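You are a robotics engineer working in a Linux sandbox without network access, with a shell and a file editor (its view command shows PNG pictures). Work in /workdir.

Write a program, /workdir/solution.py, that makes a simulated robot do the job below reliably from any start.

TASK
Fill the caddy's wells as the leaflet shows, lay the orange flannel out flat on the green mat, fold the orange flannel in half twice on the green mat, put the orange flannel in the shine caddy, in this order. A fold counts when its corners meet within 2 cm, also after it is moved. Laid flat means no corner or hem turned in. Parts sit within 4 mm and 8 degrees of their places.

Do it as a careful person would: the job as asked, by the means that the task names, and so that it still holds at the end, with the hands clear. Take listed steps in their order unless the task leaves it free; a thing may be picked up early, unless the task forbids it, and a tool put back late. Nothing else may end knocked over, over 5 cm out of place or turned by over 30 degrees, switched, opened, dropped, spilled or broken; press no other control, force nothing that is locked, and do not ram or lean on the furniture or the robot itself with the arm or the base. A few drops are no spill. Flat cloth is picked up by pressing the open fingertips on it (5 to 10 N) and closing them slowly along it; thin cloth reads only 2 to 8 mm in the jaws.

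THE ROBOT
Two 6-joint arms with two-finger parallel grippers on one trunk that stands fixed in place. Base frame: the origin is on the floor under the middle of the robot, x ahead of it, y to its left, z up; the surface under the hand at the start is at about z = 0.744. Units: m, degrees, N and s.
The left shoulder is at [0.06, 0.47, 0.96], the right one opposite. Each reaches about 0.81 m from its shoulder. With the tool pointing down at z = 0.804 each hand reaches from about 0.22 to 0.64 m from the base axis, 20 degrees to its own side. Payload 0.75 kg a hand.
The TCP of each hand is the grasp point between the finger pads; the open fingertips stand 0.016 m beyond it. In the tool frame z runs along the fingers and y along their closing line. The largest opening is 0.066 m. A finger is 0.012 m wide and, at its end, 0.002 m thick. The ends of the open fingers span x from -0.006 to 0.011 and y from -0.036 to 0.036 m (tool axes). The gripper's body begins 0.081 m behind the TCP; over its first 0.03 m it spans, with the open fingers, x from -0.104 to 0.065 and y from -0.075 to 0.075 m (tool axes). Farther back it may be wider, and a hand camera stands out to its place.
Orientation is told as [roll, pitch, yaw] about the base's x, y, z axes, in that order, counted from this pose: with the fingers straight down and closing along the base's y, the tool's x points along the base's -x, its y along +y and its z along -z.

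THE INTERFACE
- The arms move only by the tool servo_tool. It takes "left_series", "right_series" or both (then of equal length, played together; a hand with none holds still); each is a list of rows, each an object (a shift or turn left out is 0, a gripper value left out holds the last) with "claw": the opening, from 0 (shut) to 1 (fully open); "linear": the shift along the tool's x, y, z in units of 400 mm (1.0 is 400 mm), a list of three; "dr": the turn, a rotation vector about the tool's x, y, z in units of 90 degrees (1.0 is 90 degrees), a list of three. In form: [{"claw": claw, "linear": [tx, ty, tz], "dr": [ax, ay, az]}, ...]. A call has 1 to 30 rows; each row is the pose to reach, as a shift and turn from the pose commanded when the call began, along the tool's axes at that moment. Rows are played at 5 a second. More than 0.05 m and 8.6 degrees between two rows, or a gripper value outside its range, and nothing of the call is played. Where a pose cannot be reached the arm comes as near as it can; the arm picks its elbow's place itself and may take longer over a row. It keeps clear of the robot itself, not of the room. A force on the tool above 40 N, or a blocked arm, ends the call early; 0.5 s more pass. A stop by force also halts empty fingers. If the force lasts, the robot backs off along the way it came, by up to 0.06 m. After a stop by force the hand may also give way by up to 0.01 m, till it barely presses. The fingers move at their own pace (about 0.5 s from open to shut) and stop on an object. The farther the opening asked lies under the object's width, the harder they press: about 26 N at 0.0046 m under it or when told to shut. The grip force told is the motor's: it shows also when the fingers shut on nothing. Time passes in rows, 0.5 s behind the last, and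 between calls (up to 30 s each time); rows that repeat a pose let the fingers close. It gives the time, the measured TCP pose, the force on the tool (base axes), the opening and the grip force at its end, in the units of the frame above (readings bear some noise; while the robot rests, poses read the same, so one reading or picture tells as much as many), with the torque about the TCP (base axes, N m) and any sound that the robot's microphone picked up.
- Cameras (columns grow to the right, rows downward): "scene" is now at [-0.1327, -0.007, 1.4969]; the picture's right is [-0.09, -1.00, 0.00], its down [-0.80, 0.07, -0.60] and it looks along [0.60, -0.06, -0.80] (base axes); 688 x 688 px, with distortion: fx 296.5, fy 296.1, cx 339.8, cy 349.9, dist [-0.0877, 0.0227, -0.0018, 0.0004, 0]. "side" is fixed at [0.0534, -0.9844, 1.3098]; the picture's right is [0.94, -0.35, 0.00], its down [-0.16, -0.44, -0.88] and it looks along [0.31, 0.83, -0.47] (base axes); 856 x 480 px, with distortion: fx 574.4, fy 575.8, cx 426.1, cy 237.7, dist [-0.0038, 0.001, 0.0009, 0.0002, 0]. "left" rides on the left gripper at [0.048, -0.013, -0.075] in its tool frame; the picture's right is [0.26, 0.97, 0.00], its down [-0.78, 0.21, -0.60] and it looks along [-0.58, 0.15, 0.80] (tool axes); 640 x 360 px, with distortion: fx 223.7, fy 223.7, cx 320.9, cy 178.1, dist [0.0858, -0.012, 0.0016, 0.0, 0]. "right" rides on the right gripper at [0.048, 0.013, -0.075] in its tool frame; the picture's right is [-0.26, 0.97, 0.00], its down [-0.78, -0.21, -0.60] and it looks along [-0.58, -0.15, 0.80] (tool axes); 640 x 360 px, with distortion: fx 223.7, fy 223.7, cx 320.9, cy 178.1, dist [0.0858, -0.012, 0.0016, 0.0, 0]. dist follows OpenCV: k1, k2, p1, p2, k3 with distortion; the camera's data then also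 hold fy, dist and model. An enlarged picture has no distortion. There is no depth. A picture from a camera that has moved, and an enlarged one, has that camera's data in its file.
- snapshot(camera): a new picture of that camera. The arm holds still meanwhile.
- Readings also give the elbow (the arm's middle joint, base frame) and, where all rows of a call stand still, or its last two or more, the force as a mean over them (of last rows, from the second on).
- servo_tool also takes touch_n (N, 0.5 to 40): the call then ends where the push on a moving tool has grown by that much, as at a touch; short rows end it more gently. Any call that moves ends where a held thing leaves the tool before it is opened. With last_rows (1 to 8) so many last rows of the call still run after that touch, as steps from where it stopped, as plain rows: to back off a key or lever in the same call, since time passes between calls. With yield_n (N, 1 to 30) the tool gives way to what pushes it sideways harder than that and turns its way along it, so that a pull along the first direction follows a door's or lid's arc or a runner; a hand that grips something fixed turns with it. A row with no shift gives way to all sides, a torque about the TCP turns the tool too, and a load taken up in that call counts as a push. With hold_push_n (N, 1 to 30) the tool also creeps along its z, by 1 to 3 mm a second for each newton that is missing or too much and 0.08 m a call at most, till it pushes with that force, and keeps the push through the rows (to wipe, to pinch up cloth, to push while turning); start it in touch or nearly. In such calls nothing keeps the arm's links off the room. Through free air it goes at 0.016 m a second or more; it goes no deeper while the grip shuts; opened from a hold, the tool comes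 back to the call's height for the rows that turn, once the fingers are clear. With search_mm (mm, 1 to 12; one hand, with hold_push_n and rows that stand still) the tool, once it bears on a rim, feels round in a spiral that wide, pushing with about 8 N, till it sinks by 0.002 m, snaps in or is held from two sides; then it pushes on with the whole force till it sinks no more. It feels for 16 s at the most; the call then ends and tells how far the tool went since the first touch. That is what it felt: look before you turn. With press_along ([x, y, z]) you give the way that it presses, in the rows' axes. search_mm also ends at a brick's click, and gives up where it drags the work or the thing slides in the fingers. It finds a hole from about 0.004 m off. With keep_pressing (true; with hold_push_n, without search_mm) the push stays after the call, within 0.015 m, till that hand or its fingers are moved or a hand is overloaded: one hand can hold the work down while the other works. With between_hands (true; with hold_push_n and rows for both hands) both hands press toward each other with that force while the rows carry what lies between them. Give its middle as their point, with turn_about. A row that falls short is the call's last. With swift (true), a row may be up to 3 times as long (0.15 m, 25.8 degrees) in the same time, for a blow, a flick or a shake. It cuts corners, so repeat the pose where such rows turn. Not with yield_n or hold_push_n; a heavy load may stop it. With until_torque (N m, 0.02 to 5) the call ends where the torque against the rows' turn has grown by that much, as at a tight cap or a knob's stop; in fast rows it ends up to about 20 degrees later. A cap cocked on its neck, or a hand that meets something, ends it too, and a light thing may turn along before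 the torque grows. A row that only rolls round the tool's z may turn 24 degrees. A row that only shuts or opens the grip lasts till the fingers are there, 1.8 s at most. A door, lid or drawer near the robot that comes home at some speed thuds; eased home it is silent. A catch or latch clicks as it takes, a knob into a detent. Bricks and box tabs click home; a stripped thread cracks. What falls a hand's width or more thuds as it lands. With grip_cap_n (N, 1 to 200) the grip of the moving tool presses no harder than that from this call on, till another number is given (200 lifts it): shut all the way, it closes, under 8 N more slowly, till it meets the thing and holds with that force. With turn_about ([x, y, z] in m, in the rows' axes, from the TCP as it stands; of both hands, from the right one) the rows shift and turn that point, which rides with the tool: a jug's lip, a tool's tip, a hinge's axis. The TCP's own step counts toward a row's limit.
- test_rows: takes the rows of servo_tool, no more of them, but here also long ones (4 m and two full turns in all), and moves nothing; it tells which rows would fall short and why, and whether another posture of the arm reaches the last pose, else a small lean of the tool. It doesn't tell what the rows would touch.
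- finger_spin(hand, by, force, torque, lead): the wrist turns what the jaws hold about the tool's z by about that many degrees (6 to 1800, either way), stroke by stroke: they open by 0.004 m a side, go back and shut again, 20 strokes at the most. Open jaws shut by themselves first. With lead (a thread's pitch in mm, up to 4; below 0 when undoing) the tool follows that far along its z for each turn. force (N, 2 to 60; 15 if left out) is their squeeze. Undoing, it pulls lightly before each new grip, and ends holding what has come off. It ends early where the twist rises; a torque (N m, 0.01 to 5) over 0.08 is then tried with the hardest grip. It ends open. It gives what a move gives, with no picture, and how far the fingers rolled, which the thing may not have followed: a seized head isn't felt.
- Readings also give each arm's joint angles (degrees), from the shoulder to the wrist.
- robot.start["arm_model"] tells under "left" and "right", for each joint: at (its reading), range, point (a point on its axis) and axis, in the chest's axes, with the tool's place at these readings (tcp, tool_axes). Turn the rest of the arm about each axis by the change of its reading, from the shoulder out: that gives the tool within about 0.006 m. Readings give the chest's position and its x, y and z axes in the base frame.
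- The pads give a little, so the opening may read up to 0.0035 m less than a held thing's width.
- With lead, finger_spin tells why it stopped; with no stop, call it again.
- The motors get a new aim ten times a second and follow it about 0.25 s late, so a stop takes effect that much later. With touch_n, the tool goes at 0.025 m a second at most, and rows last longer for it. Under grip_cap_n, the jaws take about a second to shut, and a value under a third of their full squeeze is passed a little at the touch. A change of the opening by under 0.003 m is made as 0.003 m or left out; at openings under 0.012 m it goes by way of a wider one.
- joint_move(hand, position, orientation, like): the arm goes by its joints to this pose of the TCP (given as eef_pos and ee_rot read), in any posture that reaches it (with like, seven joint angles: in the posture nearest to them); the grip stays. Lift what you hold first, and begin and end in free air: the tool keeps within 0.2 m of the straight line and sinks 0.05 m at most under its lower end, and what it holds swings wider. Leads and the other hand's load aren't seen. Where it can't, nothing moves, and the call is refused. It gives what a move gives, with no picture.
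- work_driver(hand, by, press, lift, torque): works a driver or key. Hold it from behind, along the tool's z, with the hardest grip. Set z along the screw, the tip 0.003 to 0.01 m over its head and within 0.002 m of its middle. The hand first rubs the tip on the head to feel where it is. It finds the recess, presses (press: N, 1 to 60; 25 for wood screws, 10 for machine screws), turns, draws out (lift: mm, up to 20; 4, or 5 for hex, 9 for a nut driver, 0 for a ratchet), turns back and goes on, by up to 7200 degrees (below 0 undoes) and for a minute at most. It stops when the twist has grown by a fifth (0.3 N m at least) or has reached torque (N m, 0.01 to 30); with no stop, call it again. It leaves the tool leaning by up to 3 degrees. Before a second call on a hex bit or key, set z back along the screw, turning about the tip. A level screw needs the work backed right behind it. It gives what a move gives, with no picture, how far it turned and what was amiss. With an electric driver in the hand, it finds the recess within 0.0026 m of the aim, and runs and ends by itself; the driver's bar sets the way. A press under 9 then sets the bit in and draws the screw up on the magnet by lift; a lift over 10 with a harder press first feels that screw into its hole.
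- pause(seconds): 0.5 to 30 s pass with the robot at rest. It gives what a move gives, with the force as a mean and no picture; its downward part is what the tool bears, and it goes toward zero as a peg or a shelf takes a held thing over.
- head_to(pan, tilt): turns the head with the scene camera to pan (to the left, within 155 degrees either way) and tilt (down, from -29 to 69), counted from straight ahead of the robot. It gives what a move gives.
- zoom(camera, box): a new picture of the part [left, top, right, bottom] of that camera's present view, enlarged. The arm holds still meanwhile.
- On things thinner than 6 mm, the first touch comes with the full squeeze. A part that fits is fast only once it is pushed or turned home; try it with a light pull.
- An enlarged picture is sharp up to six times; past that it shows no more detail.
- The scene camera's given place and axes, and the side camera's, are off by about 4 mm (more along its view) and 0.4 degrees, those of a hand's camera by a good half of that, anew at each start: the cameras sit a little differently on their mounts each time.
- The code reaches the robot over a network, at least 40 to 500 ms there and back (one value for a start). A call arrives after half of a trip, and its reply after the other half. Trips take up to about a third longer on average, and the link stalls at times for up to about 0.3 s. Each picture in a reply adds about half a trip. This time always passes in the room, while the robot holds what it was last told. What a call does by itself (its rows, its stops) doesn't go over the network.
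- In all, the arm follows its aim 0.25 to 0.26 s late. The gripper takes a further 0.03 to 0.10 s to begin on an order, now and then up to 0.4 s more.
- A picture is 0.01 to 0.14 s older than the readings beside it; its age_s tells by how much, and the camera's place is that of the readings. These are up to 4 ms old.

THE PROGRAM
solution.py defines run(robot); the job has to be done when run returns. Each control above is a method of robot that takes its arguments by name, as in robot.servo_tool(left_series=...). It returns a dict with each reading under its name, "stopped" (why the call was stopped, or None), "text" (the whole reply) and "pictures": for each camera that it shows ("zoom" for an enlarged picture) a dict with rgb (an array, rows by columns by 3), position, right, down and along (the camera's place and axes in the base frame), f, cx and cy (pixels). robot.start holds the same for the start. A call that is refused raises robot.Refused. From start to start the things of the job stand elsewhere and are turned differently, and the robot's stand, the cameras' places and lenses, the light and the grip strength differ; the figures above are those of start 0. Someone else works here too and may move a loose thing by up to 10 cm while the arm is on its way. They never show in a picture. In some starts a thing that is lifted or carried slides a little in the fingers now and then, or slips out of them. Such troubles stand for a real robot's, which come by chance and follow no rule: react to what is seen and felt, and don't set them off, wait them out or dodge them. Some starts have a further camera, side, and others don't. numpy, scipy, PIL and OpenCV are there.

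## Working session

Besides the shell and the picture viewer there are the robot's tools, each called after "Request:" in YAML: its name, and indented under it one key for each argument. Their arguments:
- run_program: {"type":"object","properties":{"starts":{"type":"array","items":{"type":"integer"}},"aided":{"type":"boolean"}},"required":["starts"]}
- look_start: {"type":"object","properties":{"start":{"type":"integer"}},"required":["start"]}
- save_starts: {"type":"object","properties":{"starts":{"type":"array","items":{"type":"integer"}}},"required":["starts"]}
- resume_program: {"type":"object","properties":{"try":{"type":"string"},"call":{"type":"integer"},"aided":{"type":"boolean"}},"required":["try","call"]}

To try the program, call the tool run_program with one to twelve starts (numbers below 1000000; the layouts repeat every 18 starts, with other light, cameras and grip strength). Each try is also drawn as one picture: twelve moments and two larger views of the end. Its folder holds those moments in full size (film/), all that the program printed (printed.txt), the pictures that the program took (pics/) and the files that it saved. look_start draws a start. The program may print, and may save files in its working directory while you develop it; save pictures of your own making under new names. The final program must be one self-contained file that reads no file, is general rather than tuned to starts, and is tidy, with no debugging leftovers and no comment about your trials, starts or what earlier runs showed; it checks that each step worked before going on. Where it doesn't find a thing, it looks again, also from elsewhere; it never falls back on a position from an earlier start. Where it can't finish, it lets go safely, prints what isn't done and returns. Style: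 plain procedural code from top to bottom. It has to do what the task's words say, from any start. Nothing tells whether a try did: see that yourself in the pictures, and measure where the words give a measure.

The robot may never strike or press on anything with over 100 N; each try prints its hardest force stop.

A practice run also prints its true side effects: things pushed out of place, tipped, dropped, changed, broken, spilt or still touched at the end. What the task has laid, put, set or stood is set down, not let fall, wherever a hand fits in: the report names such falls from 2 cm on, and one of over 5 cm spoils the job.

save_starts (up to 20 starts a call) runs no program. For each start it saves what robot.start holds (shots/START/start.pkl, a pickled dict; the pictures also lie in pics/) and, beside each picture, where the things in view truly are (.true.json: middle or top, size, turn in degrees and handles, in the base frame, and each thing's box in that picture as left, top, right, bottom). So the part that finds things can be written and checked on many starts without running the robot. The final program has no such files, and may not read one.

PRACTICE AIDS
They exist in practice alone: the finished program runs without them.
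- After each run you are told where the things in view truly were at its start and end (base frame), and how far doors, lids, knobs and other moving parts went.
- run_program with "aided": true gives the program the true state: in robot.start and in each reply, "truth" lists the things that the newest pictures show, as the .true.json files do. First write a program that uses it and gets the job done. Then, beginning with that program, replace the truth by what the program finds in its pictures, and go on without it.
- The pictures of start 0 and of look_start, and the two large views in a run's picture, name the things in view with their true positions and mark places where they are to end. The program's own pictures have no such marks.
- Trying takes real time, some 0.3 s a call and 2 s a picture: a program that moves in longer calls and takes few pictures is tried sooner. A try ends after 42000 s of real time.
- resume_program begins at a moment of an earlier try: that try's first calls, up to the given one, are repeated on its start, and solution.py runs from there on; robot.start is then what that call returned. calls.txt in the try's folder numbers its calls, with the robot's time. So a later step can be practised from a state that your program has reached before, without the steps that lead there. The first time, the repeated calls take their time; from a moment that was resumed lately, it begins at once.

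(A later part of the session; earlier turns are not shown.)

```bash
cd /workdir && cat dev/20_survey.py
```

```text
# ---------------------------------------------------------------- the mat and the caddy

BENCH_Z, MAT_Z, TRAY_Z, DECK_Z, WALL_Z = 0.740, 0.744, 0.746, 0.759, 0.770
MAT_HALF = 0.18
CADDY_HALF = np.array([0.1475, 0.125])
DECK_BACK = -0.06  # where the deck with the wells meets the tray, along the caddy
WELLS = np.array([[-0.1025, 0.083], [-0.1025, 0.020], [-0.1025, -0.037], [-0.1025, -0.095]])
WELL_RADII = np.array([0.029, 0.015, 0.023, 0.0175])
BENCH_LOW, BENCH_HIGH = (0.17, -0.75), (0.85, 0.80)  # the part of the bench that is searched


def log_colours(view, blur=0.8):
    return np.log(cv2.GaussianBlur(view["rgb"].astype(np.float32), (0, 0), blur) + 6)


def patches(mask, smallest):
    """The connected parts of a mask, largest first."""
    count, labels, stats, _ = cv2.connectedComponentsWithStats(mask.astype(np.uint8), connectivity=4)
    order = sorted(range(1, count), key=lambda k: -stats[k, cv2.CC_STAT_AREA])
    return [labels == k for k in order if stats[k, cv2.CC_STAT_AREA] >= smallest]


def opened(mask, size):
    kernel = cv2.getStructuringElement(cv2.MORPH_ELLIPSE, (size, size))
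    return cv2.morphologyEx(mask.astype(np.uint8), cv2.MORPH_OPEN, kernel) > 0


def filled(mask):
    outlines, _ = cv2.findContours(mask.astype(np.uint8), cv2.RETR_EXTERNAL, cv2.CHAIN_APPROX_SIMPLE)
    return cv2.drawContours(np.zeros(mask.shape, np.uint8), outlines, -1, 1, cv2.FILLED) > 0


def bench_colour(colours):
    """The most common pale, nearly grey colour among these."""
    colours = colours.reshape(-1, 3)
    grey = colours[(np.ptp(colours, axis=1) < 0.3) & (colours.mean(1) > np.median(colours.mean(1)) - 0.1)]
    return np.median(grey, axis=0)


def spot_mat(view):
    """The rough frame of the mat: a dark green square of the right size, whose near edge may be hidden."""
    cell = 0.003
    grid = level_grid(BENCH_LOW, BENCH_HIGH, cell, MAT_Z)
    colours = sample(log_colours(view), project(view, grid))
    tint = colours - bench_colour(colours)
    green = tint[..., 1] - (tint[..., 0] + tint[..., 2]) / 2
    for patch in patches(opened((tint.mean(-1) < -0.25) & (green > 0.045), 5), 0.05 / cell ** 2):
        points = grid[patch]
        yaw = wrapped(math.radians(cv2.minAreaRect(points[:, :2].astype(np.float32))[2]), math.pi / 2)
        low, high = np.percentile(to_frame((0, 0, yaw), points), [0.5, 99.5], axis=0)
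        if abs(high[1] - low[1] - 2 * MAT_HALF) < 0.04:
            middle = from_frame((0, 0, yaw), [high[0] - MAT_HALF, (low[1] + high[1]) / 2, 0])
            return np.array([middle[0], middle[1], yaw])
    return None


def spot_caddy(view):
    """The rough frame of the caddy, from the green floors of its wells in the wood."""
    cell = 0.002
    grid = level_grid(BENCH_LOW, BENCH_HIGH, cell, DECK_Z)
    colours = sample(log_colours(view, 0.5), project(view, grid))
    tint = colours - bench_colour(colours)
    wood = tint[..., 0] - tint[..., 1] > 0.15
    felt = opened(tint[..., 1] - (tint[..., 0] + tint[..., 2]) / 2 > 0.12, 3)
    holes = [grid[patch].mean(0) for patch in patches(felt, 20) if patch.sum() < 0.003 / cell ** 2]
    outline = np.array([[x, y, 0] for x in np.linspace(-0.05, 0.13, 6) for y in np.linspace(-0.11, 0.11, 6)])
    rim = np.array([heading(angle) for angle in np.linspace(0, 2 * math.pi, 12, endpoint=False)])
    inner = np.concatenate([np.r_[well, 0] + 0.35 * radius * rim for well, radius in zip(WELLS, WELL_RADII)])
    outer = np.concatenate([np.r_[well, 0] + (radius + 0.006) * rim for well, radius in zip(WELLS, WELL_RADII)])
    best, found = 2.2, None
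    for first, second in ((0, 2), (0, 3), (1, 3)):
        for a in holes:
            for b in holes:
                if abs(np.linalg.norm(a - b) - np.linalg.norm(WELLS[first] - WELLS[second])) < 0.01:
                    yaw = wrapped(bearing(a - b) - math.pi / 2)
                    middle = (a + b) / 2 - from_frame((0, 0, yaw), np.r_[(WELLS[first] + WELLS[second]) / 2, 0])
                    frame = np.array([middle[0], middle[1], yaw])
                    shares = [sample(wood.astype(np.float32), (from_frame(frame, part)[:, 1::-1] - BENCH_LOW[::-1])
                                     / cell).mean() for part in (outline, outer, inner)]
                    score = shares[0] + shares[1] + 1 - shares[2]
                    if score > best:
                        best, found = score, frame
    return found


def box_outline(view, frame, half, top, count):
    """Points and outward normals, in its frame, along the outline that a low box shows against the bench."""
    eye = to_frame(frame, view["position"])
    points, normals = [], []
    for axis, sign in ((0, 1), (0, -1), (1, 1), (1, -1)):
        side = np.zeros((count, 3))
        side[:, axis] = sign * half[axis]
        side[:, 1 - axis] = np.linspace(-0.94, 0.94, count) * half[1 - axis]
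        side[:, 2] = BENCH_Z if sign * eye[axis] > half[axis] else top(side)
        points.append(side)
        normals.append(np.tile(sign * np.eye(3)[axis], (count, 1)))
    return np.concatenate(points), np.concatenate(normals)


def ring(radius, count):
    normals = np.array([heading(angle) for angle in np.linspace(0, 2 * math.pi, count, endpoint=False)])
    return radius * normals, normals


def well_outlines(numbers):
    rings = [ring(WELL_RADII[k], 28) for k in numbers]
    return (np.concatenate([points + np.r_[WELLS[k], DECK_Z] for k, (points, _) in zip(numbers, rings)]),
            np.concatenate([normals for _, normals in rings]))


# Points that enclose a finger, in tool axes, with y counted outward from its gripping face.
FINGER = np.array([[0.0095, -0.0015, 0.017], [-0.003, -0.0015, 0.017], [0.0095, 0.004, 0.017], [0.019, 0.026, -0.030],
                   [0.027, 0.025, -0.046], [0.025, 0.026, -0.058], [0.024, -0.001, -0.050], [-0.024, -0.001, -0.056],
                   [-0.024, 0.045, -0.060], [0.010, 0.045, -0.060]])


def free_of_fingers(view):
    """A mask of the pixels that the camera's own hand does not cover."""
    mask = np.ones(view["rgb"].shape[:2], np.float32)
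    mask[:2], mask[-2:], mask[:, :2], mask[:, -2:] = 0, 0, 0, 0
    if "hand" in view:
        for sign in (1, -1):
            pixels = project(in_tool_frame(view), (FINGER + [0, view["opening"] / 2, 0]) * [1, sign, 1])
            cv2.fillConvexPoly(mask, cv2.convexHull(np.round(pixels).astype(np.int32)), 0)
    return mask


def find_edges(view, points, normals, reach, strength, free, tangents=None):
    """Searches across each outline point for its edge. Gives the points found, their pixels and pixel normals."""
    colours = view.setdefault("colours", None)
    if colours is None:
        colours = view["colours"] = log_colours(view)
    tangents = np.cross(normals, UP) if tangents is None else tangents
    pixels = project(view, points)
    along = project(view, points + 0.0005 * tangents) - pixels
    across = along[:, ::-1] * [-1, 1] / (np.linalg.norm(along, axis=1, keepdims=True) + 1e-9)
    across *= np.sign(((project(view, points + 0.0005 * normals) - pixels) * across).sum(1, keepdims=True))
    offsets = np.arange(-reach - 2.0, reach + 2.1, 0.5)
    line = pixels[:, None] + offsets[None, :, None] * across[:, None]
    values, usable = sample(colours, line), sample(free, line) > 0.99
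    usable = usable[:, :-8] & usable[:, 8:]
    scores = strength(values[:, :-8], values[:, 8:]) * usable
    steps = np.linalg.norm(np.exp(values[:, 5:-3]) - np.exp(values[:, 3:-5]), axis=-1) * (scores > 0)
    best = (steps * scores)[:, 1:-1].argmax(1) + 1
    before, peak, after = (steps[np.arange(len(points)), best + k] for k in (-1, 0, 1))
    shift = offsets[4:-4][best] + 0.25 * (before - after) / np.minimum(before - 2 * peak + after, -1e-6)
    ahead = (points - view["position"]) @ view["along"] > 0.02
    good = ahead & (np.minimum(before, after) > 0) & (peak >= np.maximum(before, after)) & usable[:, len(offsets) // 2 - 4]
    return good, (pixels + shift[:, None] * across)[good], across[good]


def edge_misses(view, points, pixels, normals):
    return ((project(view, points) - pixels) * normals).sum(1)


def mat_edges(view, frame, reach, free):
    inside = project(view, from_frame(frame, level_grid((-0.14, -0.14), (0.15, 0.15), 0.01, MAT_Z).reshape(-1, 3)))
    inside = inside[sample(free, inside) > 0.99]
    if len(inside) < 10:
        return np.zeros((0, 3)), np.zeros((0, 2)), np.zeros((0, 2))
    mat = np.median(sample(log_colours(view), inside), axis=0)

    def strength(inner, outer):
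        tint = inner - mat
        like_mat = (np.ptp(tint, axis=-1) < 0.14) & (np.abs(tint.mean(-1)) < 0.5)
        step = outer - inner
        return np.clip(step.mean(-1) - 0.12, 0, 0.3) * like_mat * (np.ptp(step, axis=-1) < 0.4)

    points, normals = box_outline(view, frame, (MAT_HALF, MAT_HALF), lambda side: MAT_Z, 36)
    shown = from_frame(frame, points)[:, 0] > hidden_before(view)
    points, normals = points[shown], normals[shown]
    good, pixels, across = find_edges(view, from_frame(frame, points), from_frame((0, 0, frame[2]), normals), reach,
                                      strength, free)
    return points[good], pixels, across


def hidden_before(view):
    """The bench nearer than this x is hidden from the camera by the robot's stand."""
    eye = view["position"]
    beyond = (PLATFORM_X - eye[0]) * (PLATFORM_Z - BENCH_Z) / max(eye[2] - PLATFORM_Z, 0.01)
    return PLATFORM_X + max(beyond, 0.0) + 0.012


def caddy_edges(view, frame, reach, free, wells):
    def wood_to_bench(inner, outer):
        step = outer - inner
        return np.clip(step[..., 2] - step[..., 0] - 0.25, 0, 0.4) * (step[..., 2] > 0.1)

    def well_to_wood(inner, outer):
        return np.clip(outer[..., 0] - inner[..., 0] - 0.15, 0, 0.4) * (outer[..., 0] - outer[..., 2] > 0.25)

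    parts = [(box_outline(view, frame, CADDY_HALF, lambda side: np.where(side[:, 0] > DECK_BACK, WALL_Z, DECK_Z), 26),
              wood_to_bench)]
    if wells:
        parts.append((well_outlines(wells), well_to_wood))
    found = []
    for (points, normals), strength in parts:
        good, pixels, across = find_edges(view, from_frame(frame, points), from_frame((0, 0, frame[2]), normals),
                                          reach, strength, free)
        found.append((points[good], pixels, across))
    return [np.concatenate(column) for column in zip(*found)]


def corners_of(frame, half, z):
    return from_frame(frame, [[a * half[0], b * half[1], z] for a, b in ((1, 1), (-1, 1), (-1, -1), (1, -1))])


def survey():
    """Finds the mat and the caddy, and from their shapes the errors of the scene camera's given place."""
    for attempt in range(3):
        view = scene_view()
        mat, caddy = spot_mat(view), spot_caddy(view)
        if mat is not None and caddy is not None:
            break
        command("head_to", pan=(-12.0, 12.0, 0.0)[attempt], tilt=55.0)
    else:
        raise Trouble("the mat or the caddy was not found")
    views = [scene_zoom(corners_of(mat, (MAT_HALF + 0.03, MAT_HALF + 0.03), MAT_Z)),
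             scene_zoom(corners_of(caddy, CADDY_HALF + 0.03, DECK_Z))]
    fit_survey(views, mat, caddy)


def fit_survey(views, mat, caddy):
    spread = np.r_[[0.005] * 3, [0.007] * 3]
    guess = np.r_[np.zeros(6), mat, caddy]
    for reach in (22, 10, 5, 4):
        marks = []
        for view in views:
            seen, free = corrected_scene(view, guess[:6]), free_of_fingers(view)
            marks.append((view, mat_edges(seen, guess[6:9], reach, free),
                          caddy_edges(seen, guess[9:], reach, free, range(4) if reach < 20 else ())))

        def misses(x):
            return np.concatenate([edge_misses(corrected_scene(view, x[:6]), from_frame(frame, points), pixels, normals)
                                   for view, *both in marks
                                   for frame, (points, pixels, normals) in zip((x[6:9], x[9:]), both)]
                                  + [3 * x[:6] / spread])

        fit = least_squares(misses, guess, loss="soft_l1", f_scale=max(0.7, reach / 8), x_scale=0.005)
        guess = fit.x
    state["scene errors"], state["mat"], state["caddy"] = guess[:6], guess[6:9], guess[9:]
    return fit.fun[:-6]


# ---------------------------------------------------------------- calibrating the arms

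# Poses from which each hand's camera sees the mat and the caddy: x and y from the mat's middle, z, facing, lean.
LOOKOUTS = {
    "left": [(0.03, 0.30, 0.92, -10, 0), (-0.11, 0.32, 0.93, -40, 5), (0.0, 0.15, 0.89, -100, 10),
             (-0.03, 0.12, 0.90, -70, 5), (-0.20, 0.15, 0.91, -80, 25), (0.03, -0.08, 0.92, -60, 25),
             (-0.10, -0.07, 0.95, -30, 10), (-0.11, 0.01, 0.89, 30, 30)],
    "right": [(-0.10, -0.38, 0.89, 30, -5), (0.05, -0.41, 0.91, 110, 25), (-0.14, -0.16, 0.89, 100, 0),
              (0.0, 0.0, 0.90, 110, 10), (-0.07, -0.10, 0.89, 50, 10), (-0.03, 0.02, 0.94, 10, 0),
              (-0.03, 0.0, 0.90, -35, 10), (-0.12, -0.19, 0.89, -20, 25)]}


def lookout(hand, x, y, z, facing, lean):
    position = from_frame(state["mat"], [x, y, z])
    position[0] = max(position[0], PLATFORM_X + 0.05)
    out = outward(hand, position)
    axes = tool_axes(state["mat"][2] + math.radians(facing), out * math.radians(lean))
    for _ in range(30):
        if not within_reach(hand, position + 0.02 * out, axes):
            position = position - 0.01 * out
    return position, axes


# The outline of each open fingertip as the right hand's camera sees it, in the plane of the tips (tool x and y).
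TIP_OUTLINES = ([(0.0028, 0.0454), (0.0074, 0.0333), (0.0073, 0.0319), (-0.0025, 0.0317), (-0.0161, 0.0363)],
                [(0.0030, -0.0513), (0.0073, -0.0349), (0.0073, -0.0334), (-0.0020, -0.0332), (-0.0139, -0.0410)])


def tip_edges(view, reach):
    """Edge marks on the open fingertips, which show how the camera sits on its mount."""
    def dark_to_light(inner, outer):
        return np.clip((outer - inner).mean(-1) - 0.4, 0, 0.3)

    points, normals = [], []
    for outline in TIP_OUTLINES:
        corners = np.array([[x, -y * SIDE[view["hand"]], TIP] for x, y in outline])
        inside = corners[[0, 2, 3, 4]].mean(0) + [0, 0.003 * np.sign(corners[0, 1]), 0]
        for a, b in ((0, 1), (2, 3), (3, 4)):
            normal = unit(np.cross(corners[b] - corners[a], UP))
            for share in np.linspace(0.25, 0.75, 4):
                points.append(corners[a] + share * (corners[b] - corners[a]))
                normals.append(normal * np.sign(normal @ (points[-1] - inside)))
    points = np.array(points)
    good, pixels, across = find_edges(in_tool_frame(view), points, np.array(normals), reach, dark_to_light,
                                      np.ones(view["rgb"].shape[:2], np.float32))
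    return points[good], pixels, across


# Expected sizes of: joint offsets, give under load, backlash, shift of the arm's foot, of the tool, of the camera,
# and turn of the camera.
ERROR_SPREAD = np.r_[[0.03] * 6, 1e-4, 0.01, 0.01, 0.03, 0.03, 0.03, [1e-4] * 3, [0.004] * 3, [0.004] * 3, [0.001] * 3,
                     [0.0025] * 3, [0.003] * 3]


def fit_arm(views):
    """The errors of an arm's readings, from its camera's views of the mat, the caddy and its own fingertips."""
    guess = np.zeros(30)
    for reach in (34, 22, 12, 7, 4, 3):
        marks = []
        for view in views:
            seen = corrected_hand(view, guess * ERROR_SPREAD)
            free = free_of_fingers(seen)
            mat, caddy = mat_edges(seen, state["mat"], reach, free), caddy_edges(seen, state["caddy"], reach, free,
                                                                                 range(4) if reach < 8 else ())
            marks.append((view, (np.r_[from_frame(state["mat"], mat[0]), from_frame(state["caddy"], caddy[0])],
                                 np.r_[mat[1], caddy[1]], np.r_[mat[2], caddy[2]]), tip_edges(seen, min(reach, 9))))

        def misses(x):
            rows = [2 * x]
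            for view, bench, tips in marks:
                seen = corrected_hand(view, x * ERROR_SPREAD)
                rows += [edge_misses(seen, *bench), edge_misses(in_tool_frame(seen), *tips)]
            return np.concatenate(rows)

        fit = least_squares(misses, guess, loss="soft_l1" if reach > 20 else "cauchy", f_scale=max(1.5, reach / 5),
                            ftol=1e-4, max_nfev=25)
        guess = fit.x
    return guess * ERROR_SPREAD, fit.fun[30:]


def calibrate(hand):
    """Shows the mat and the caddy to a hand's camera from several poses and learns where the hand truly is."""
    views = []
    for attempt in range(3):
        for number, (x, y, z, facing, lean) in enumerate(LOOKOUTS[hand]):
            position, axes = lookout(hand, x, y, z + 0.02 * attempt, facing + 7 * attempt, lean)
            if number == 0:
                move(hand, at_height(position, 1.0), axes, step=0.045, swing=True)
            move(hand, position, axes, step=0.04, swing=True)
            views.append(hand_view(hand))
        errors, misses = fit_arm(views)
        if np.sum(np.abs(misses) < 1.5) > max(0.7 * len(misses), 45 * len(views)):
            state["errors"][hand] = errors
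            state["goal"][hand] = hand_pose(hand)
            return
    raise Trouble(f"the {hand} hand's camera did not see the mat well enough")
```

```bash
cd /workdir && cat dev/35_flannel.py dev/40_cloth.py dev/e6.py dev/dbg.py
```

```text
# ---------------------------------------------------------------- seeing the flannel

FLANNEL = 0.27  # the length of its sides
FIRST_STRIPE = 0.06  # how far from a corner the first red stripe crosses each hem
CLOTH_Z = 0.745
CELL = 0.001


def bench_tint(view):
    """How much redder than blue the grey bench looks in a wide view."""
    grid = level_grid(BENCH_LOW, BENCH_HIGH, 0.004, MAT_Z)
    colour = bench_colour(sample(log_colours(view), project(view, grid)))
    return colour[0] - colour[2]


def map_flannel(view, low, high, cell=CELL):
    """Maps of the flannel from above, or None. Its warmth is about 1.3 where it faces the camera, less on folds."""
    grid = level_grid(low, high, cell, CLOTH_Z)
    red, green, blue = np.moveaxis(sample(log_colours(view, 0.6), project(view, grid)), -1, 0)
    warmth = np.where(red > 0, red - blue - state["tint"], 0)
    over_caddy = np.all(np.abs(to_frame(state["caddy"], grid)[..., :2] - [0.008, -0.008]) < CADDY_HALF + 0.012 + cell, -1)
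    found = patches(warmth > np.where(over_caddy, 0.9, 0.4), 0.008 / cell ** 2)
    found = [patch for patch in found if np.mean(warmth[patch] > 0.95) > 0.3]
    if not found:
        return None
    redness = red - green - 0.39 * warmth
    return {"grid": grid, "warmth": warmth, "stripes": redness - np.median(redness[found[0]]), "mask": filled(found[0])}


def outline_of(flannel):
    """The outline as evenly spaced points, anticlockwise from above."""
    rows = max(cv2.findContours(flannel["mask"].astype(np.uint8), cv2.RETR_EXTERNAL, cv2.CHAIN_APPROX_NONE)[0], key=len)
    points = gaussian_filter1d(flannel["grid"][rows[:, 0, 1], rows[:, 0, 0]], 0.8, axis=0, mode="wrap")
    if cv2.contourArea(points[:, :2].astype(np.float32), True) < 0:
        points = points[::-1]
    points = np.r_[points, points[:1]]
    run = np.r_[0, np.cumsum(np.linalg.norm(np.diff(points, axis=0), axis=1))]
    return np.stack([np.interp(np.arange(0, run[-1], CELL), run, points[:, k]) for k in range(3)], -1)


def mapped(flannel, name, points):
    """Values of one of the flannel's maps at points."""
    cells = (np.asarray(points) - flannel["grid"][0, 0])[..., 1::-1] / CELL
    return sample(flannel[name].astype(np.float32), cells)


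def fit_line(points):
    """The middle and direction of points along a line, and how far they stray from it."""
    middle = points.mean(0)
    _, spreads, directions = np.linalg.svd(points - middle, full_matrices=False)
    return middle, directions[0] * np.sign(directions[0] @ (points[-1] - points[0])), spreads[1] / len(points) ** 0.5


def first_stripe(flannel, leg, side):
    """How far along a stretch of the outline the first stripe meets it."""
    inward = side * np.cross(UP, leg[8:] - leg[:-8]) / (8 * CELL)
    redness = np.mean([mapped(flannel, "stripes", leg[4:-4] + inset * inward) for inset in (0.003, 0.005, 0.007)], 0)
    hits = np.flatnonzero((redness > 0.07) & (redness == maximum_filter1d(redness, 9)))
    return (hits[0] + 4) * CELL if len(hits) else math.inf


def find_tips(flannel):
    """The points where the outline juts out, each with its two legs and how much it looks like a flat corner."""
    outline = flannel["outline"]
    bends = sum(np.arctan2(np.cross(outline - np.roll(outline, span, 0), np.roll(outline, -span, 0) - outline)[:, 2],
                           ((outline - np.roll(outline, span, 0)) * (np.roll(outline, -span, 0) - outline)).sum(1))
                for span in (4, 10, 20)) / 3
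    tips = []
    for index in np.flatnonzero((bends == maximum_filter1d(bends, 41, mode="wrap")) & (bends > 0.5)):
        around = np.roll(outline, -index, 0)
        legs = [around[:85], np.r_[around[:1], around[:-85:-1]]]
        lines = [fit_line(leg[3:40]) for leg in legs]
        inward = unit(np.cross(UP, lines[0][1] - lines[1][1]))
        angle = math.acos(np.clip(lines[0][1] @ lines[1][1], -1, 1))
        fan = np.array([around[0] + reach * turn(UP * angle * share) @ inward
                        for reach in np.arange(0.008, 0.04, 0.003) for share in np.linspace(-0.3, 0.3, 7)])
        marks = {"angle": angle, "stray": max(line[2] for line in lines), "spread": mapped(flannel, "warmth", fan).std(),
                 "first": first_stripe(flannel, legs[0], 1), "second": first_stripe(flannel, legs[1], -1)}
        stripes = np.mean([1 / (1 + ((marks[k] - FIRST_STRIPE) / 0.012) ** 2) if marks[k] < 1 else 0.25
                           for k in ("first", "second")])
        shape = 1 / (1 + (((angle - math.pi / 2) / 0.3) ** 2 + (marks["stray"] / 0.001) ** 2
                          + (marks["spread"] / 0.08) ** 2) / 4)
        half = np.clip(angle, 1.4, 2.0) / 2
        tips.append({"point": around[0], "inward": inward, "legs": [turn(UP * sign * half) @ inward for sign in (-1, 1)],
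                     "corner": stripes ** 2 * (0.5 + 0.5 * shape) * 0.8 + 0.2 * shape, "marks": marks})
    return tips


def describe(flannel):
    flannel["outline"] = outline_of(flannel)
    flannel["middle"] = flannel["grid"][flannel["mask"]].mean(0)
    flannel["area"] = flannel["mask"].sum() * CELL ** 2
    flannel["tips"] = find_tips(flannel)
    return flannel


def look_at_flannel():
    """Finds the flannel in a wide view and maps it from an enlarged one. The hands must be out of the way."""
    for attempt in range(3):
        view = scene_view()
        state["tint"] = bench_tint(view)
        rough = map_flannel(view, BENCH_LOW, BENCH_HIGH, 0.003)
        if rough is not None:
            points = rough["grid"][rough["mask"]]
            low, high = points.min(0) - 0.025, points.max(0) + 0.025
            flannel = map_flannel(scene_zoom(corners_of(np.r_[(low + high)[:2] / 2, 0], (high - low) / 2, CLOTH_Z)),
                                  low, high)
            if flannel is not None:
                return describe(flannel)
    raise Trouble("the flannel was not found")


# ---------------------------------------------------------------- handling cloth

FINGERTIP = np.array([0.003, 0.0, TIP])  # midway between the ends of the fingers, in tool axes
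PINCH_WIDTH = 0.045
# Points that enclose the gripper's body and its camera, in tool axes.
HAND_HULL = np.array([[x, y, z] for x in (-0.104, 0.065) for y in (-0.075, 0.075) for z in (-0.081, -0.111)]
                     + [[0.07, y, -0.06] for y in (-0.035, 0.035)])


def tips_at(point, axes):
    return point - axes @ FINGERTIP, axes


def tips_of(hand):
    position, axes = hand_pose(hand)
    return position + axes @ FINGERTIP


def shifted(pose, shift):
    return pose[0] + shift, pose[1]


def facing_of(axes):
    return bearing(np.cross(axes[:, 1], UP))


def surface_at(point):
    return at_height(point, MAT_Z if np.all(np.abs(to_frame(state["mat"], point)[:2]) < MAT_HALF + 0.01) else BENCH_Z)


def is_free(hand, position, axes):
    """Whether a pose is within reach, with a little to spare, and clear of the robot's stand and the leaflet."""
    hull = position + HAND_HULL @ axes.T
    beyond = to_frame(state["mat"], hull)[:, 0] - MAT_HALF - 0.5 * (hull[:, 2] - BENCH_Z)
    return bool(within_reach(hand, position + 0.012 * outward(hand, position) - 0.01 * UP, axes)
                and not np.any((hull[:, 0] < PLATFORM_X + 0.005) & (hull[:, 2] < PLATFORM_Z + 0.005))
                and not np.any((beyond > 0) & (hull[:, 2] < 1.03) & (hull[:, 1] < state["mat"][1] + 0.13)))


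def leaning(hand, point, facing, toward=None, least=0, most=84):
    """The free pose with the fingertips at a point that leans least, toward a direction or away from the shoulder."""
    toward = outward(hand, point) if toward is None else toward
    for lean in range(least, most + 1, 3):
        pose = tips_at(point, tool_axes(facing, math.radians(lean) * toward))
        if is_free(hand, *pose):
            return pose
    return None


def pinch_pose(hand, point, closing, least=0):
    """The best pose for a pinch whose jaws should close along a bearing, and how awkward it is."""
    best = (None, math.inf)
    ahead = bearing(outward(hand, point))
    for offset in range(-90, 91, 15):
        facing = ahead + wrapped(closing + math.pi / 2 - ahead, math.pi) + math.radians(offset)
        pose = leaning(hand, point, facing, heading(facing), least, 45) if abs(facing - ahead) < 1.7 else None
        if pose is not None:
            cost = (math.acos(min(-pose[1][2, 2], 1.0)) / 0.6) ** 2 + abs(offset) / 120 + abs(facing - ahead) / 10
            best = min(best, (pose, cost), key=lambda option: option[1])
    return best


def approach(poses, height=0.09):
    """Brings hands from where they are to a height over their poses, keeping well above the bench."""
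    paths = {}
    for hand, pose in poses.items():
        above = shifted(pose, height * UP)
        on_way = blend(hand, state["goal"][hand], above, 0.6, True)
        paths[hand] = [(at_height(on_way[0], max(on_way[0][2], 0.93)), on_way[1]), above]
    follow(paths, step=0.045, swing=True)


def pinch(poses, width=PINCH_WIDTH, push=6.0):
    """Presses the open fingertips on the cloth and closes them along it. Gives the hands that then hold it."""
    set_jaws({hand: width for hand in poses})
    approach(poses)
    follow({hand: [shifted(pose, 0.012 * UP)] for hand, pose in poses.items()}, step=0.025)
    follow(dict((hand, [pose]) for hand, pose in poses.items()), step=0.006)
    play({hand: [state["aim"][hand]] * 3 for hand in poses}, hold_push_n=push)
    for hand in poses: show(hand, "push")
    set_jaws({hand: 0.0 for hand in poses}, 7, hold_push_n=push)
    set_jaws({hand: 0.0 for hand in poses})
    follow({hand: [shifted(pose, 0.03 * UP)] for hand, pose in poses.items()}, step=0.015)
    for hand in poses:
        reset_aim(hand); show(hand, "up")
    return [hand for hand in poses if opening(hand) > 0.0007]


def let_go(hands, width=PINCH_WIDTH):
    set_jaws({hand: width for hand in hands}, 4)
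    follow({hand: [shifted(state["goal"][hand], 0.09 * UP)] for hand in hands}, step=0.03)

def grip_point(tip):
    return surface_at(tip["point"] + 0.028 * tip["inward"])

def best_pair(flannel):
    options = {hand: [(tip, *pinch_pose(hand, grip_point(tip), bearing(tip["inward"]) + math.pi / 2)) for tip in flannel["tips"]] for hand in HANDS}
    best, found = -9, None
    for a, pose_a, cost_a in options["left"]:
        for b, pose_b, cost_b in options["right"]:
            gap = grip_point(a) - grip_point(b); span = np.linalg.norm(a["point"] - b["point"])
            if pose_a is None or pose_b is None or np.linalg.norm(gap) < 0.15 or gap[1] < 0.02: continue
            score = a["corner"] + b["corner"] + 3 * min(span, FLANNEL) - 0.1 * (cost_a + cost_b) - 15 * max(span - FLANNEL - 0.015, 0) * min(a["corner"], b["corner"])
            if score > best: best, found = score, ({"left": pose_a, "right": pose_b}, a, b)
    return found

def work_place():
    m = state["mat"]
    return max(m[0] - 0.135, PLATFORM_X + 0.08), np.clip(0.0, m[1] - 0.035, m[1] + 0.035)

def spread(poses):
    held = pinch(poses)
    if len(held) < 2:
        log("ONLY", held)
        follow({hand: [shifted(pose, 0.003 * UP)] for hand, pose in poses.items()}); let_go(HANDS); return
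    gap = tips_of("left") - tips_of("right"); half = np.linalg.norm(gap) / 2
    near, y = work_place()
    facing = {}
    for hand in HANDS:
        ahead = bearing(outward(hand, np.array([near + 0.1, y + SIDE[hand] * 0.1, 0])))
        facing[hand] = ahead + np.clip(wrapped(facing_of(poses[hand][1]) + math.pi / 2 - bearing(gap) - ahead), -1.3, 1.3)
    def both(x, z):
        return {hand: leaning(hand, np.array([x, y + SIDE[hand] * half, z]), facing[hand]) for hand in HANDS}
    def go(*places, **k):
        legs = [both(*p) for p in places]; follow({hand: [leg[hand] for leg in legs] for hand in HANDS}, **k)
    follow({hand: [shifted(state["goal"][hand], 0.08 * UP)] for hand in HANDS})
    go((near + 0.1, 1.06))
    look("lifted", np.array([near + 0.1, y, 0.93]), 0.2)
    for k in range(3):
        before = np.linalg.norm(tips_of("left") - tips_of("right"))
        hand = HANDS[k % 2]
        r = play({hand: [state["aim"][hand]] * 6}, hold_push_n=3, press_along=(state["aim"][hand][1].T @ [0, SIDE[hand], 0]).tolist())
        take_stock(hand); reset_aim(hand)
        half = np.linalg.norm(tips_of("left") - tips_of("right")) / 2
        log("STRETCH", before, 2 * half, r["clock"], r["left_wrist_force"], r["right_wrist_force"], opening("left"), opening("right"))
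        if 2 * half < before + 0.015 or half > 0.16: break
    half -= 0.004
    go((near + 0.29, 1.04))
    look("stretched", np.array([near + 0.25, y, 0.92]), 0.2)
    go((near + 0.28, 1.0), (near + 0.20, 0.93))
    look("half", np.array([near + 0.2, y, 0.82]), 0.22)
    go((near + 0.12, 0.86), (near + 0.03, 0.775), (near, MAT_Z + 0.001))
    for hand in HANDS: show(hand, "laid")
    let_go(HANDS)

def fetch(flannel, mode):
    h = "left"; near, y = work_place()
    tip = max(flannel["tips"], key=lambda tip: tip["corner"] - 0.1 * pinch_pose(h, grip_point(tip), bearing(tip["inward"]) + math.pi / 2)[1])
    point = surface_at(flannel["middle"] - [0.015, 0, 0]) if mode == 0 else grip_point(tip)
    pose = pinch_pose(h, point, bearing(tip["inward"]) + math.pi / 2)[0]
    if not pinch({h: pose}, 0.06 if mode == 0 else PINCH_WIDTH): log("MISSED"); let_go([h]); return
    def go(*places):
        follow({h: [leaning(h, np.array(p), bearing(outward(h, np.array(p)))) for p in places]}, swing=True, step=0.04)
    x = near + 0.1
    if mode == 0:
        go((*point[:2], 1.0), (x, y, 1.0), (x, y, 0.94), (x, y, 0.77))
    else:
        go((*point[:2], 1.05), (x, y - 0.15, 1.12), (x, y - 0.1, 1.06), (x, y + 0.05, 0.9), (x, y + 0.17, 0.78), (x, y + 0.2, 0.75))
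    let_go([h])

@guarded
def run(robot):
    prepare(robot)
    mode = int(abs(state["lens"]["f"]) * 10) % 2
    log("MODE", mode)
    for k in range(5):
        flannel = look_at_flannel(); cloth("LOOK %d area %.2f" % (k, flannel["area"] / FLANNEL ** 2)); mark("look%d" % k)
        if k == 4 or thing("orange flannel")["lies_open"] > 0.97: break
        pair = best_pair(flannel) if k else None
        if pair is None: fetch(flannel, mode if k == 0 else 0)
        else:
            log("PAIR", pair[1]["point"], pair[1]["corner"], pair[2]["point"], pair[2]["corner"]); spread(pair[0])
        park(HANDS)


import pickle, time, copy, base64, zlib
CALLS = []
VIEWS = []
MARKS = {}
BASE = [0]
_command = command
def command(name, **arguments):
    try:
        reply = _command(name, **arguments)
    except state["robot"].Refused as e:
        log("REFUSED", name, str(e)[:200]); raise
    if reply.get("truth"):
        state.setdefault("truth", {}).update({t["name"]: t for t in reply["truth"]})
    CALLS.append((name, arguments, {k: v for k, v in reply.items() if k not in ("pictures",)}))
    if reply.get("stopped"): log("STOPPED", name, str(reply["stopped"])[:150])
    return reply
def _keep(f):
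    def g(*a, **k):
        v = f(*a, **k); VIEWS.append((len(CALLS), dict({k: x for k, x in v.items() if k != "rgb"}, truth=dict(state.get("truth", {}))))); return v
    return g
hand_view, scene_zoom, scene_view = _keep(hand_view), _keep(scene_zoom), _keep(scene_view)
def log(*a):
    with np.printoptions(precision=4, suppress=True, linewidth=250), open("log.txt", "a") as f:
        print(BASE[0] + len(CALLS), "t%.0f" % state["readings"]["clock"], *a, file=f)
def thing(name):
    return state.get("truth", {}).get(name) or [t for t in state["robot"].start["truth"] if t["name"] == name][0]
def show(hand, tag=""):
    p, R = hand_pose(hand); g, G = state["goal"][hand]; r = state["readings"]
    log(tag, hand, p, "miss", np.round((p - g) * 1000, 1), np.round(np.degrees(turn_between(G, R)), 1), "F", r[hand + "_wrist_force"], "w", r[hand + "_grip_width"], r[hand + "_finger_force"])
def _plain():
    s = {k: v for k, v in state.items() if k not in ("robot", "lens", "readings")}
    s["lens"] = dict({k: v for k, v in state["lens"].items() if k not in ("rgb", "colours")}, shape=state["lens"]["rgb"].shape)
    s["readings"] = {k: v for k, v in state["readings"].items() if k not in ("pictures", "text", "truth")}
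    return copy.deepcopy(s)
def mark(name):
    MARKS[name] = (BASE[0] + len(CALLS), _plain()); log("MARK", name); dump()
def restore(robot):
    n, s = pickle.loads(zlib.decompress(base64.b64decode(SAVED)))
    BASE[0] = n; state.update(s); state["robot"] = robot
    state["lens"]["rgb"] = np.zeros(state["lens"]["shape"], np.uint8)
    log("RESTORED", robot.start.get("clock"))
def dump():
    pickle.dump((CALLS, VIEWS, _plain()), open("log.pkl", "wb")); pickle.dump(MARKS, open("marks.pkl", "wb"))
def guarded(f):
    def run(robot):
        try:
            f(robot)
        except Exception:
            import traceback
            log(traceback.format_exc()); print(traceback.format_exc()[-400:])
        dump()
    return run
def prepare(robot):
    begin(robot)
    key = tuple(round(float(v), 2) for v in (state["lens"]["f"], state["lens"]["cx"]))
    known = [v for k, v in pickle.loads(zlib.decompress(base64.b64decode(CACHE))).items() if k[-2:] == key]
    park(HANDS)
    if known:
        state.update(known[0])
        for hand in HANDS: state["goal"][hand] = hand_pose(hand)
        log("cached calibration")
    else:
        survey()
        for hand in HANDS:
            calibrate(hand); park([hand])
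        mark("calibrated")
def cloth(tag=""):
    t = thing("orange flannel"); c = np.array(t["own_corners"])
    log("CLOTH", tag, t["lies_open"], t["own_corners"], "top", t["top_z"], "sides", np.linalg.norm(c - np.roll(c, 1, 0), axis=1))
    return c + np.r_[state["mat"][:2] - thing("green mat")["top"][:2], 0]
def look(tag, centre=None, r=0.22):
    m = state["mat"] if centre is None else centre
    scene_zoom(corners_of([m[0], m[1], 0], (r, r), MAT_Z if centre is None else centre[2]))
    return cloth(tag)
```

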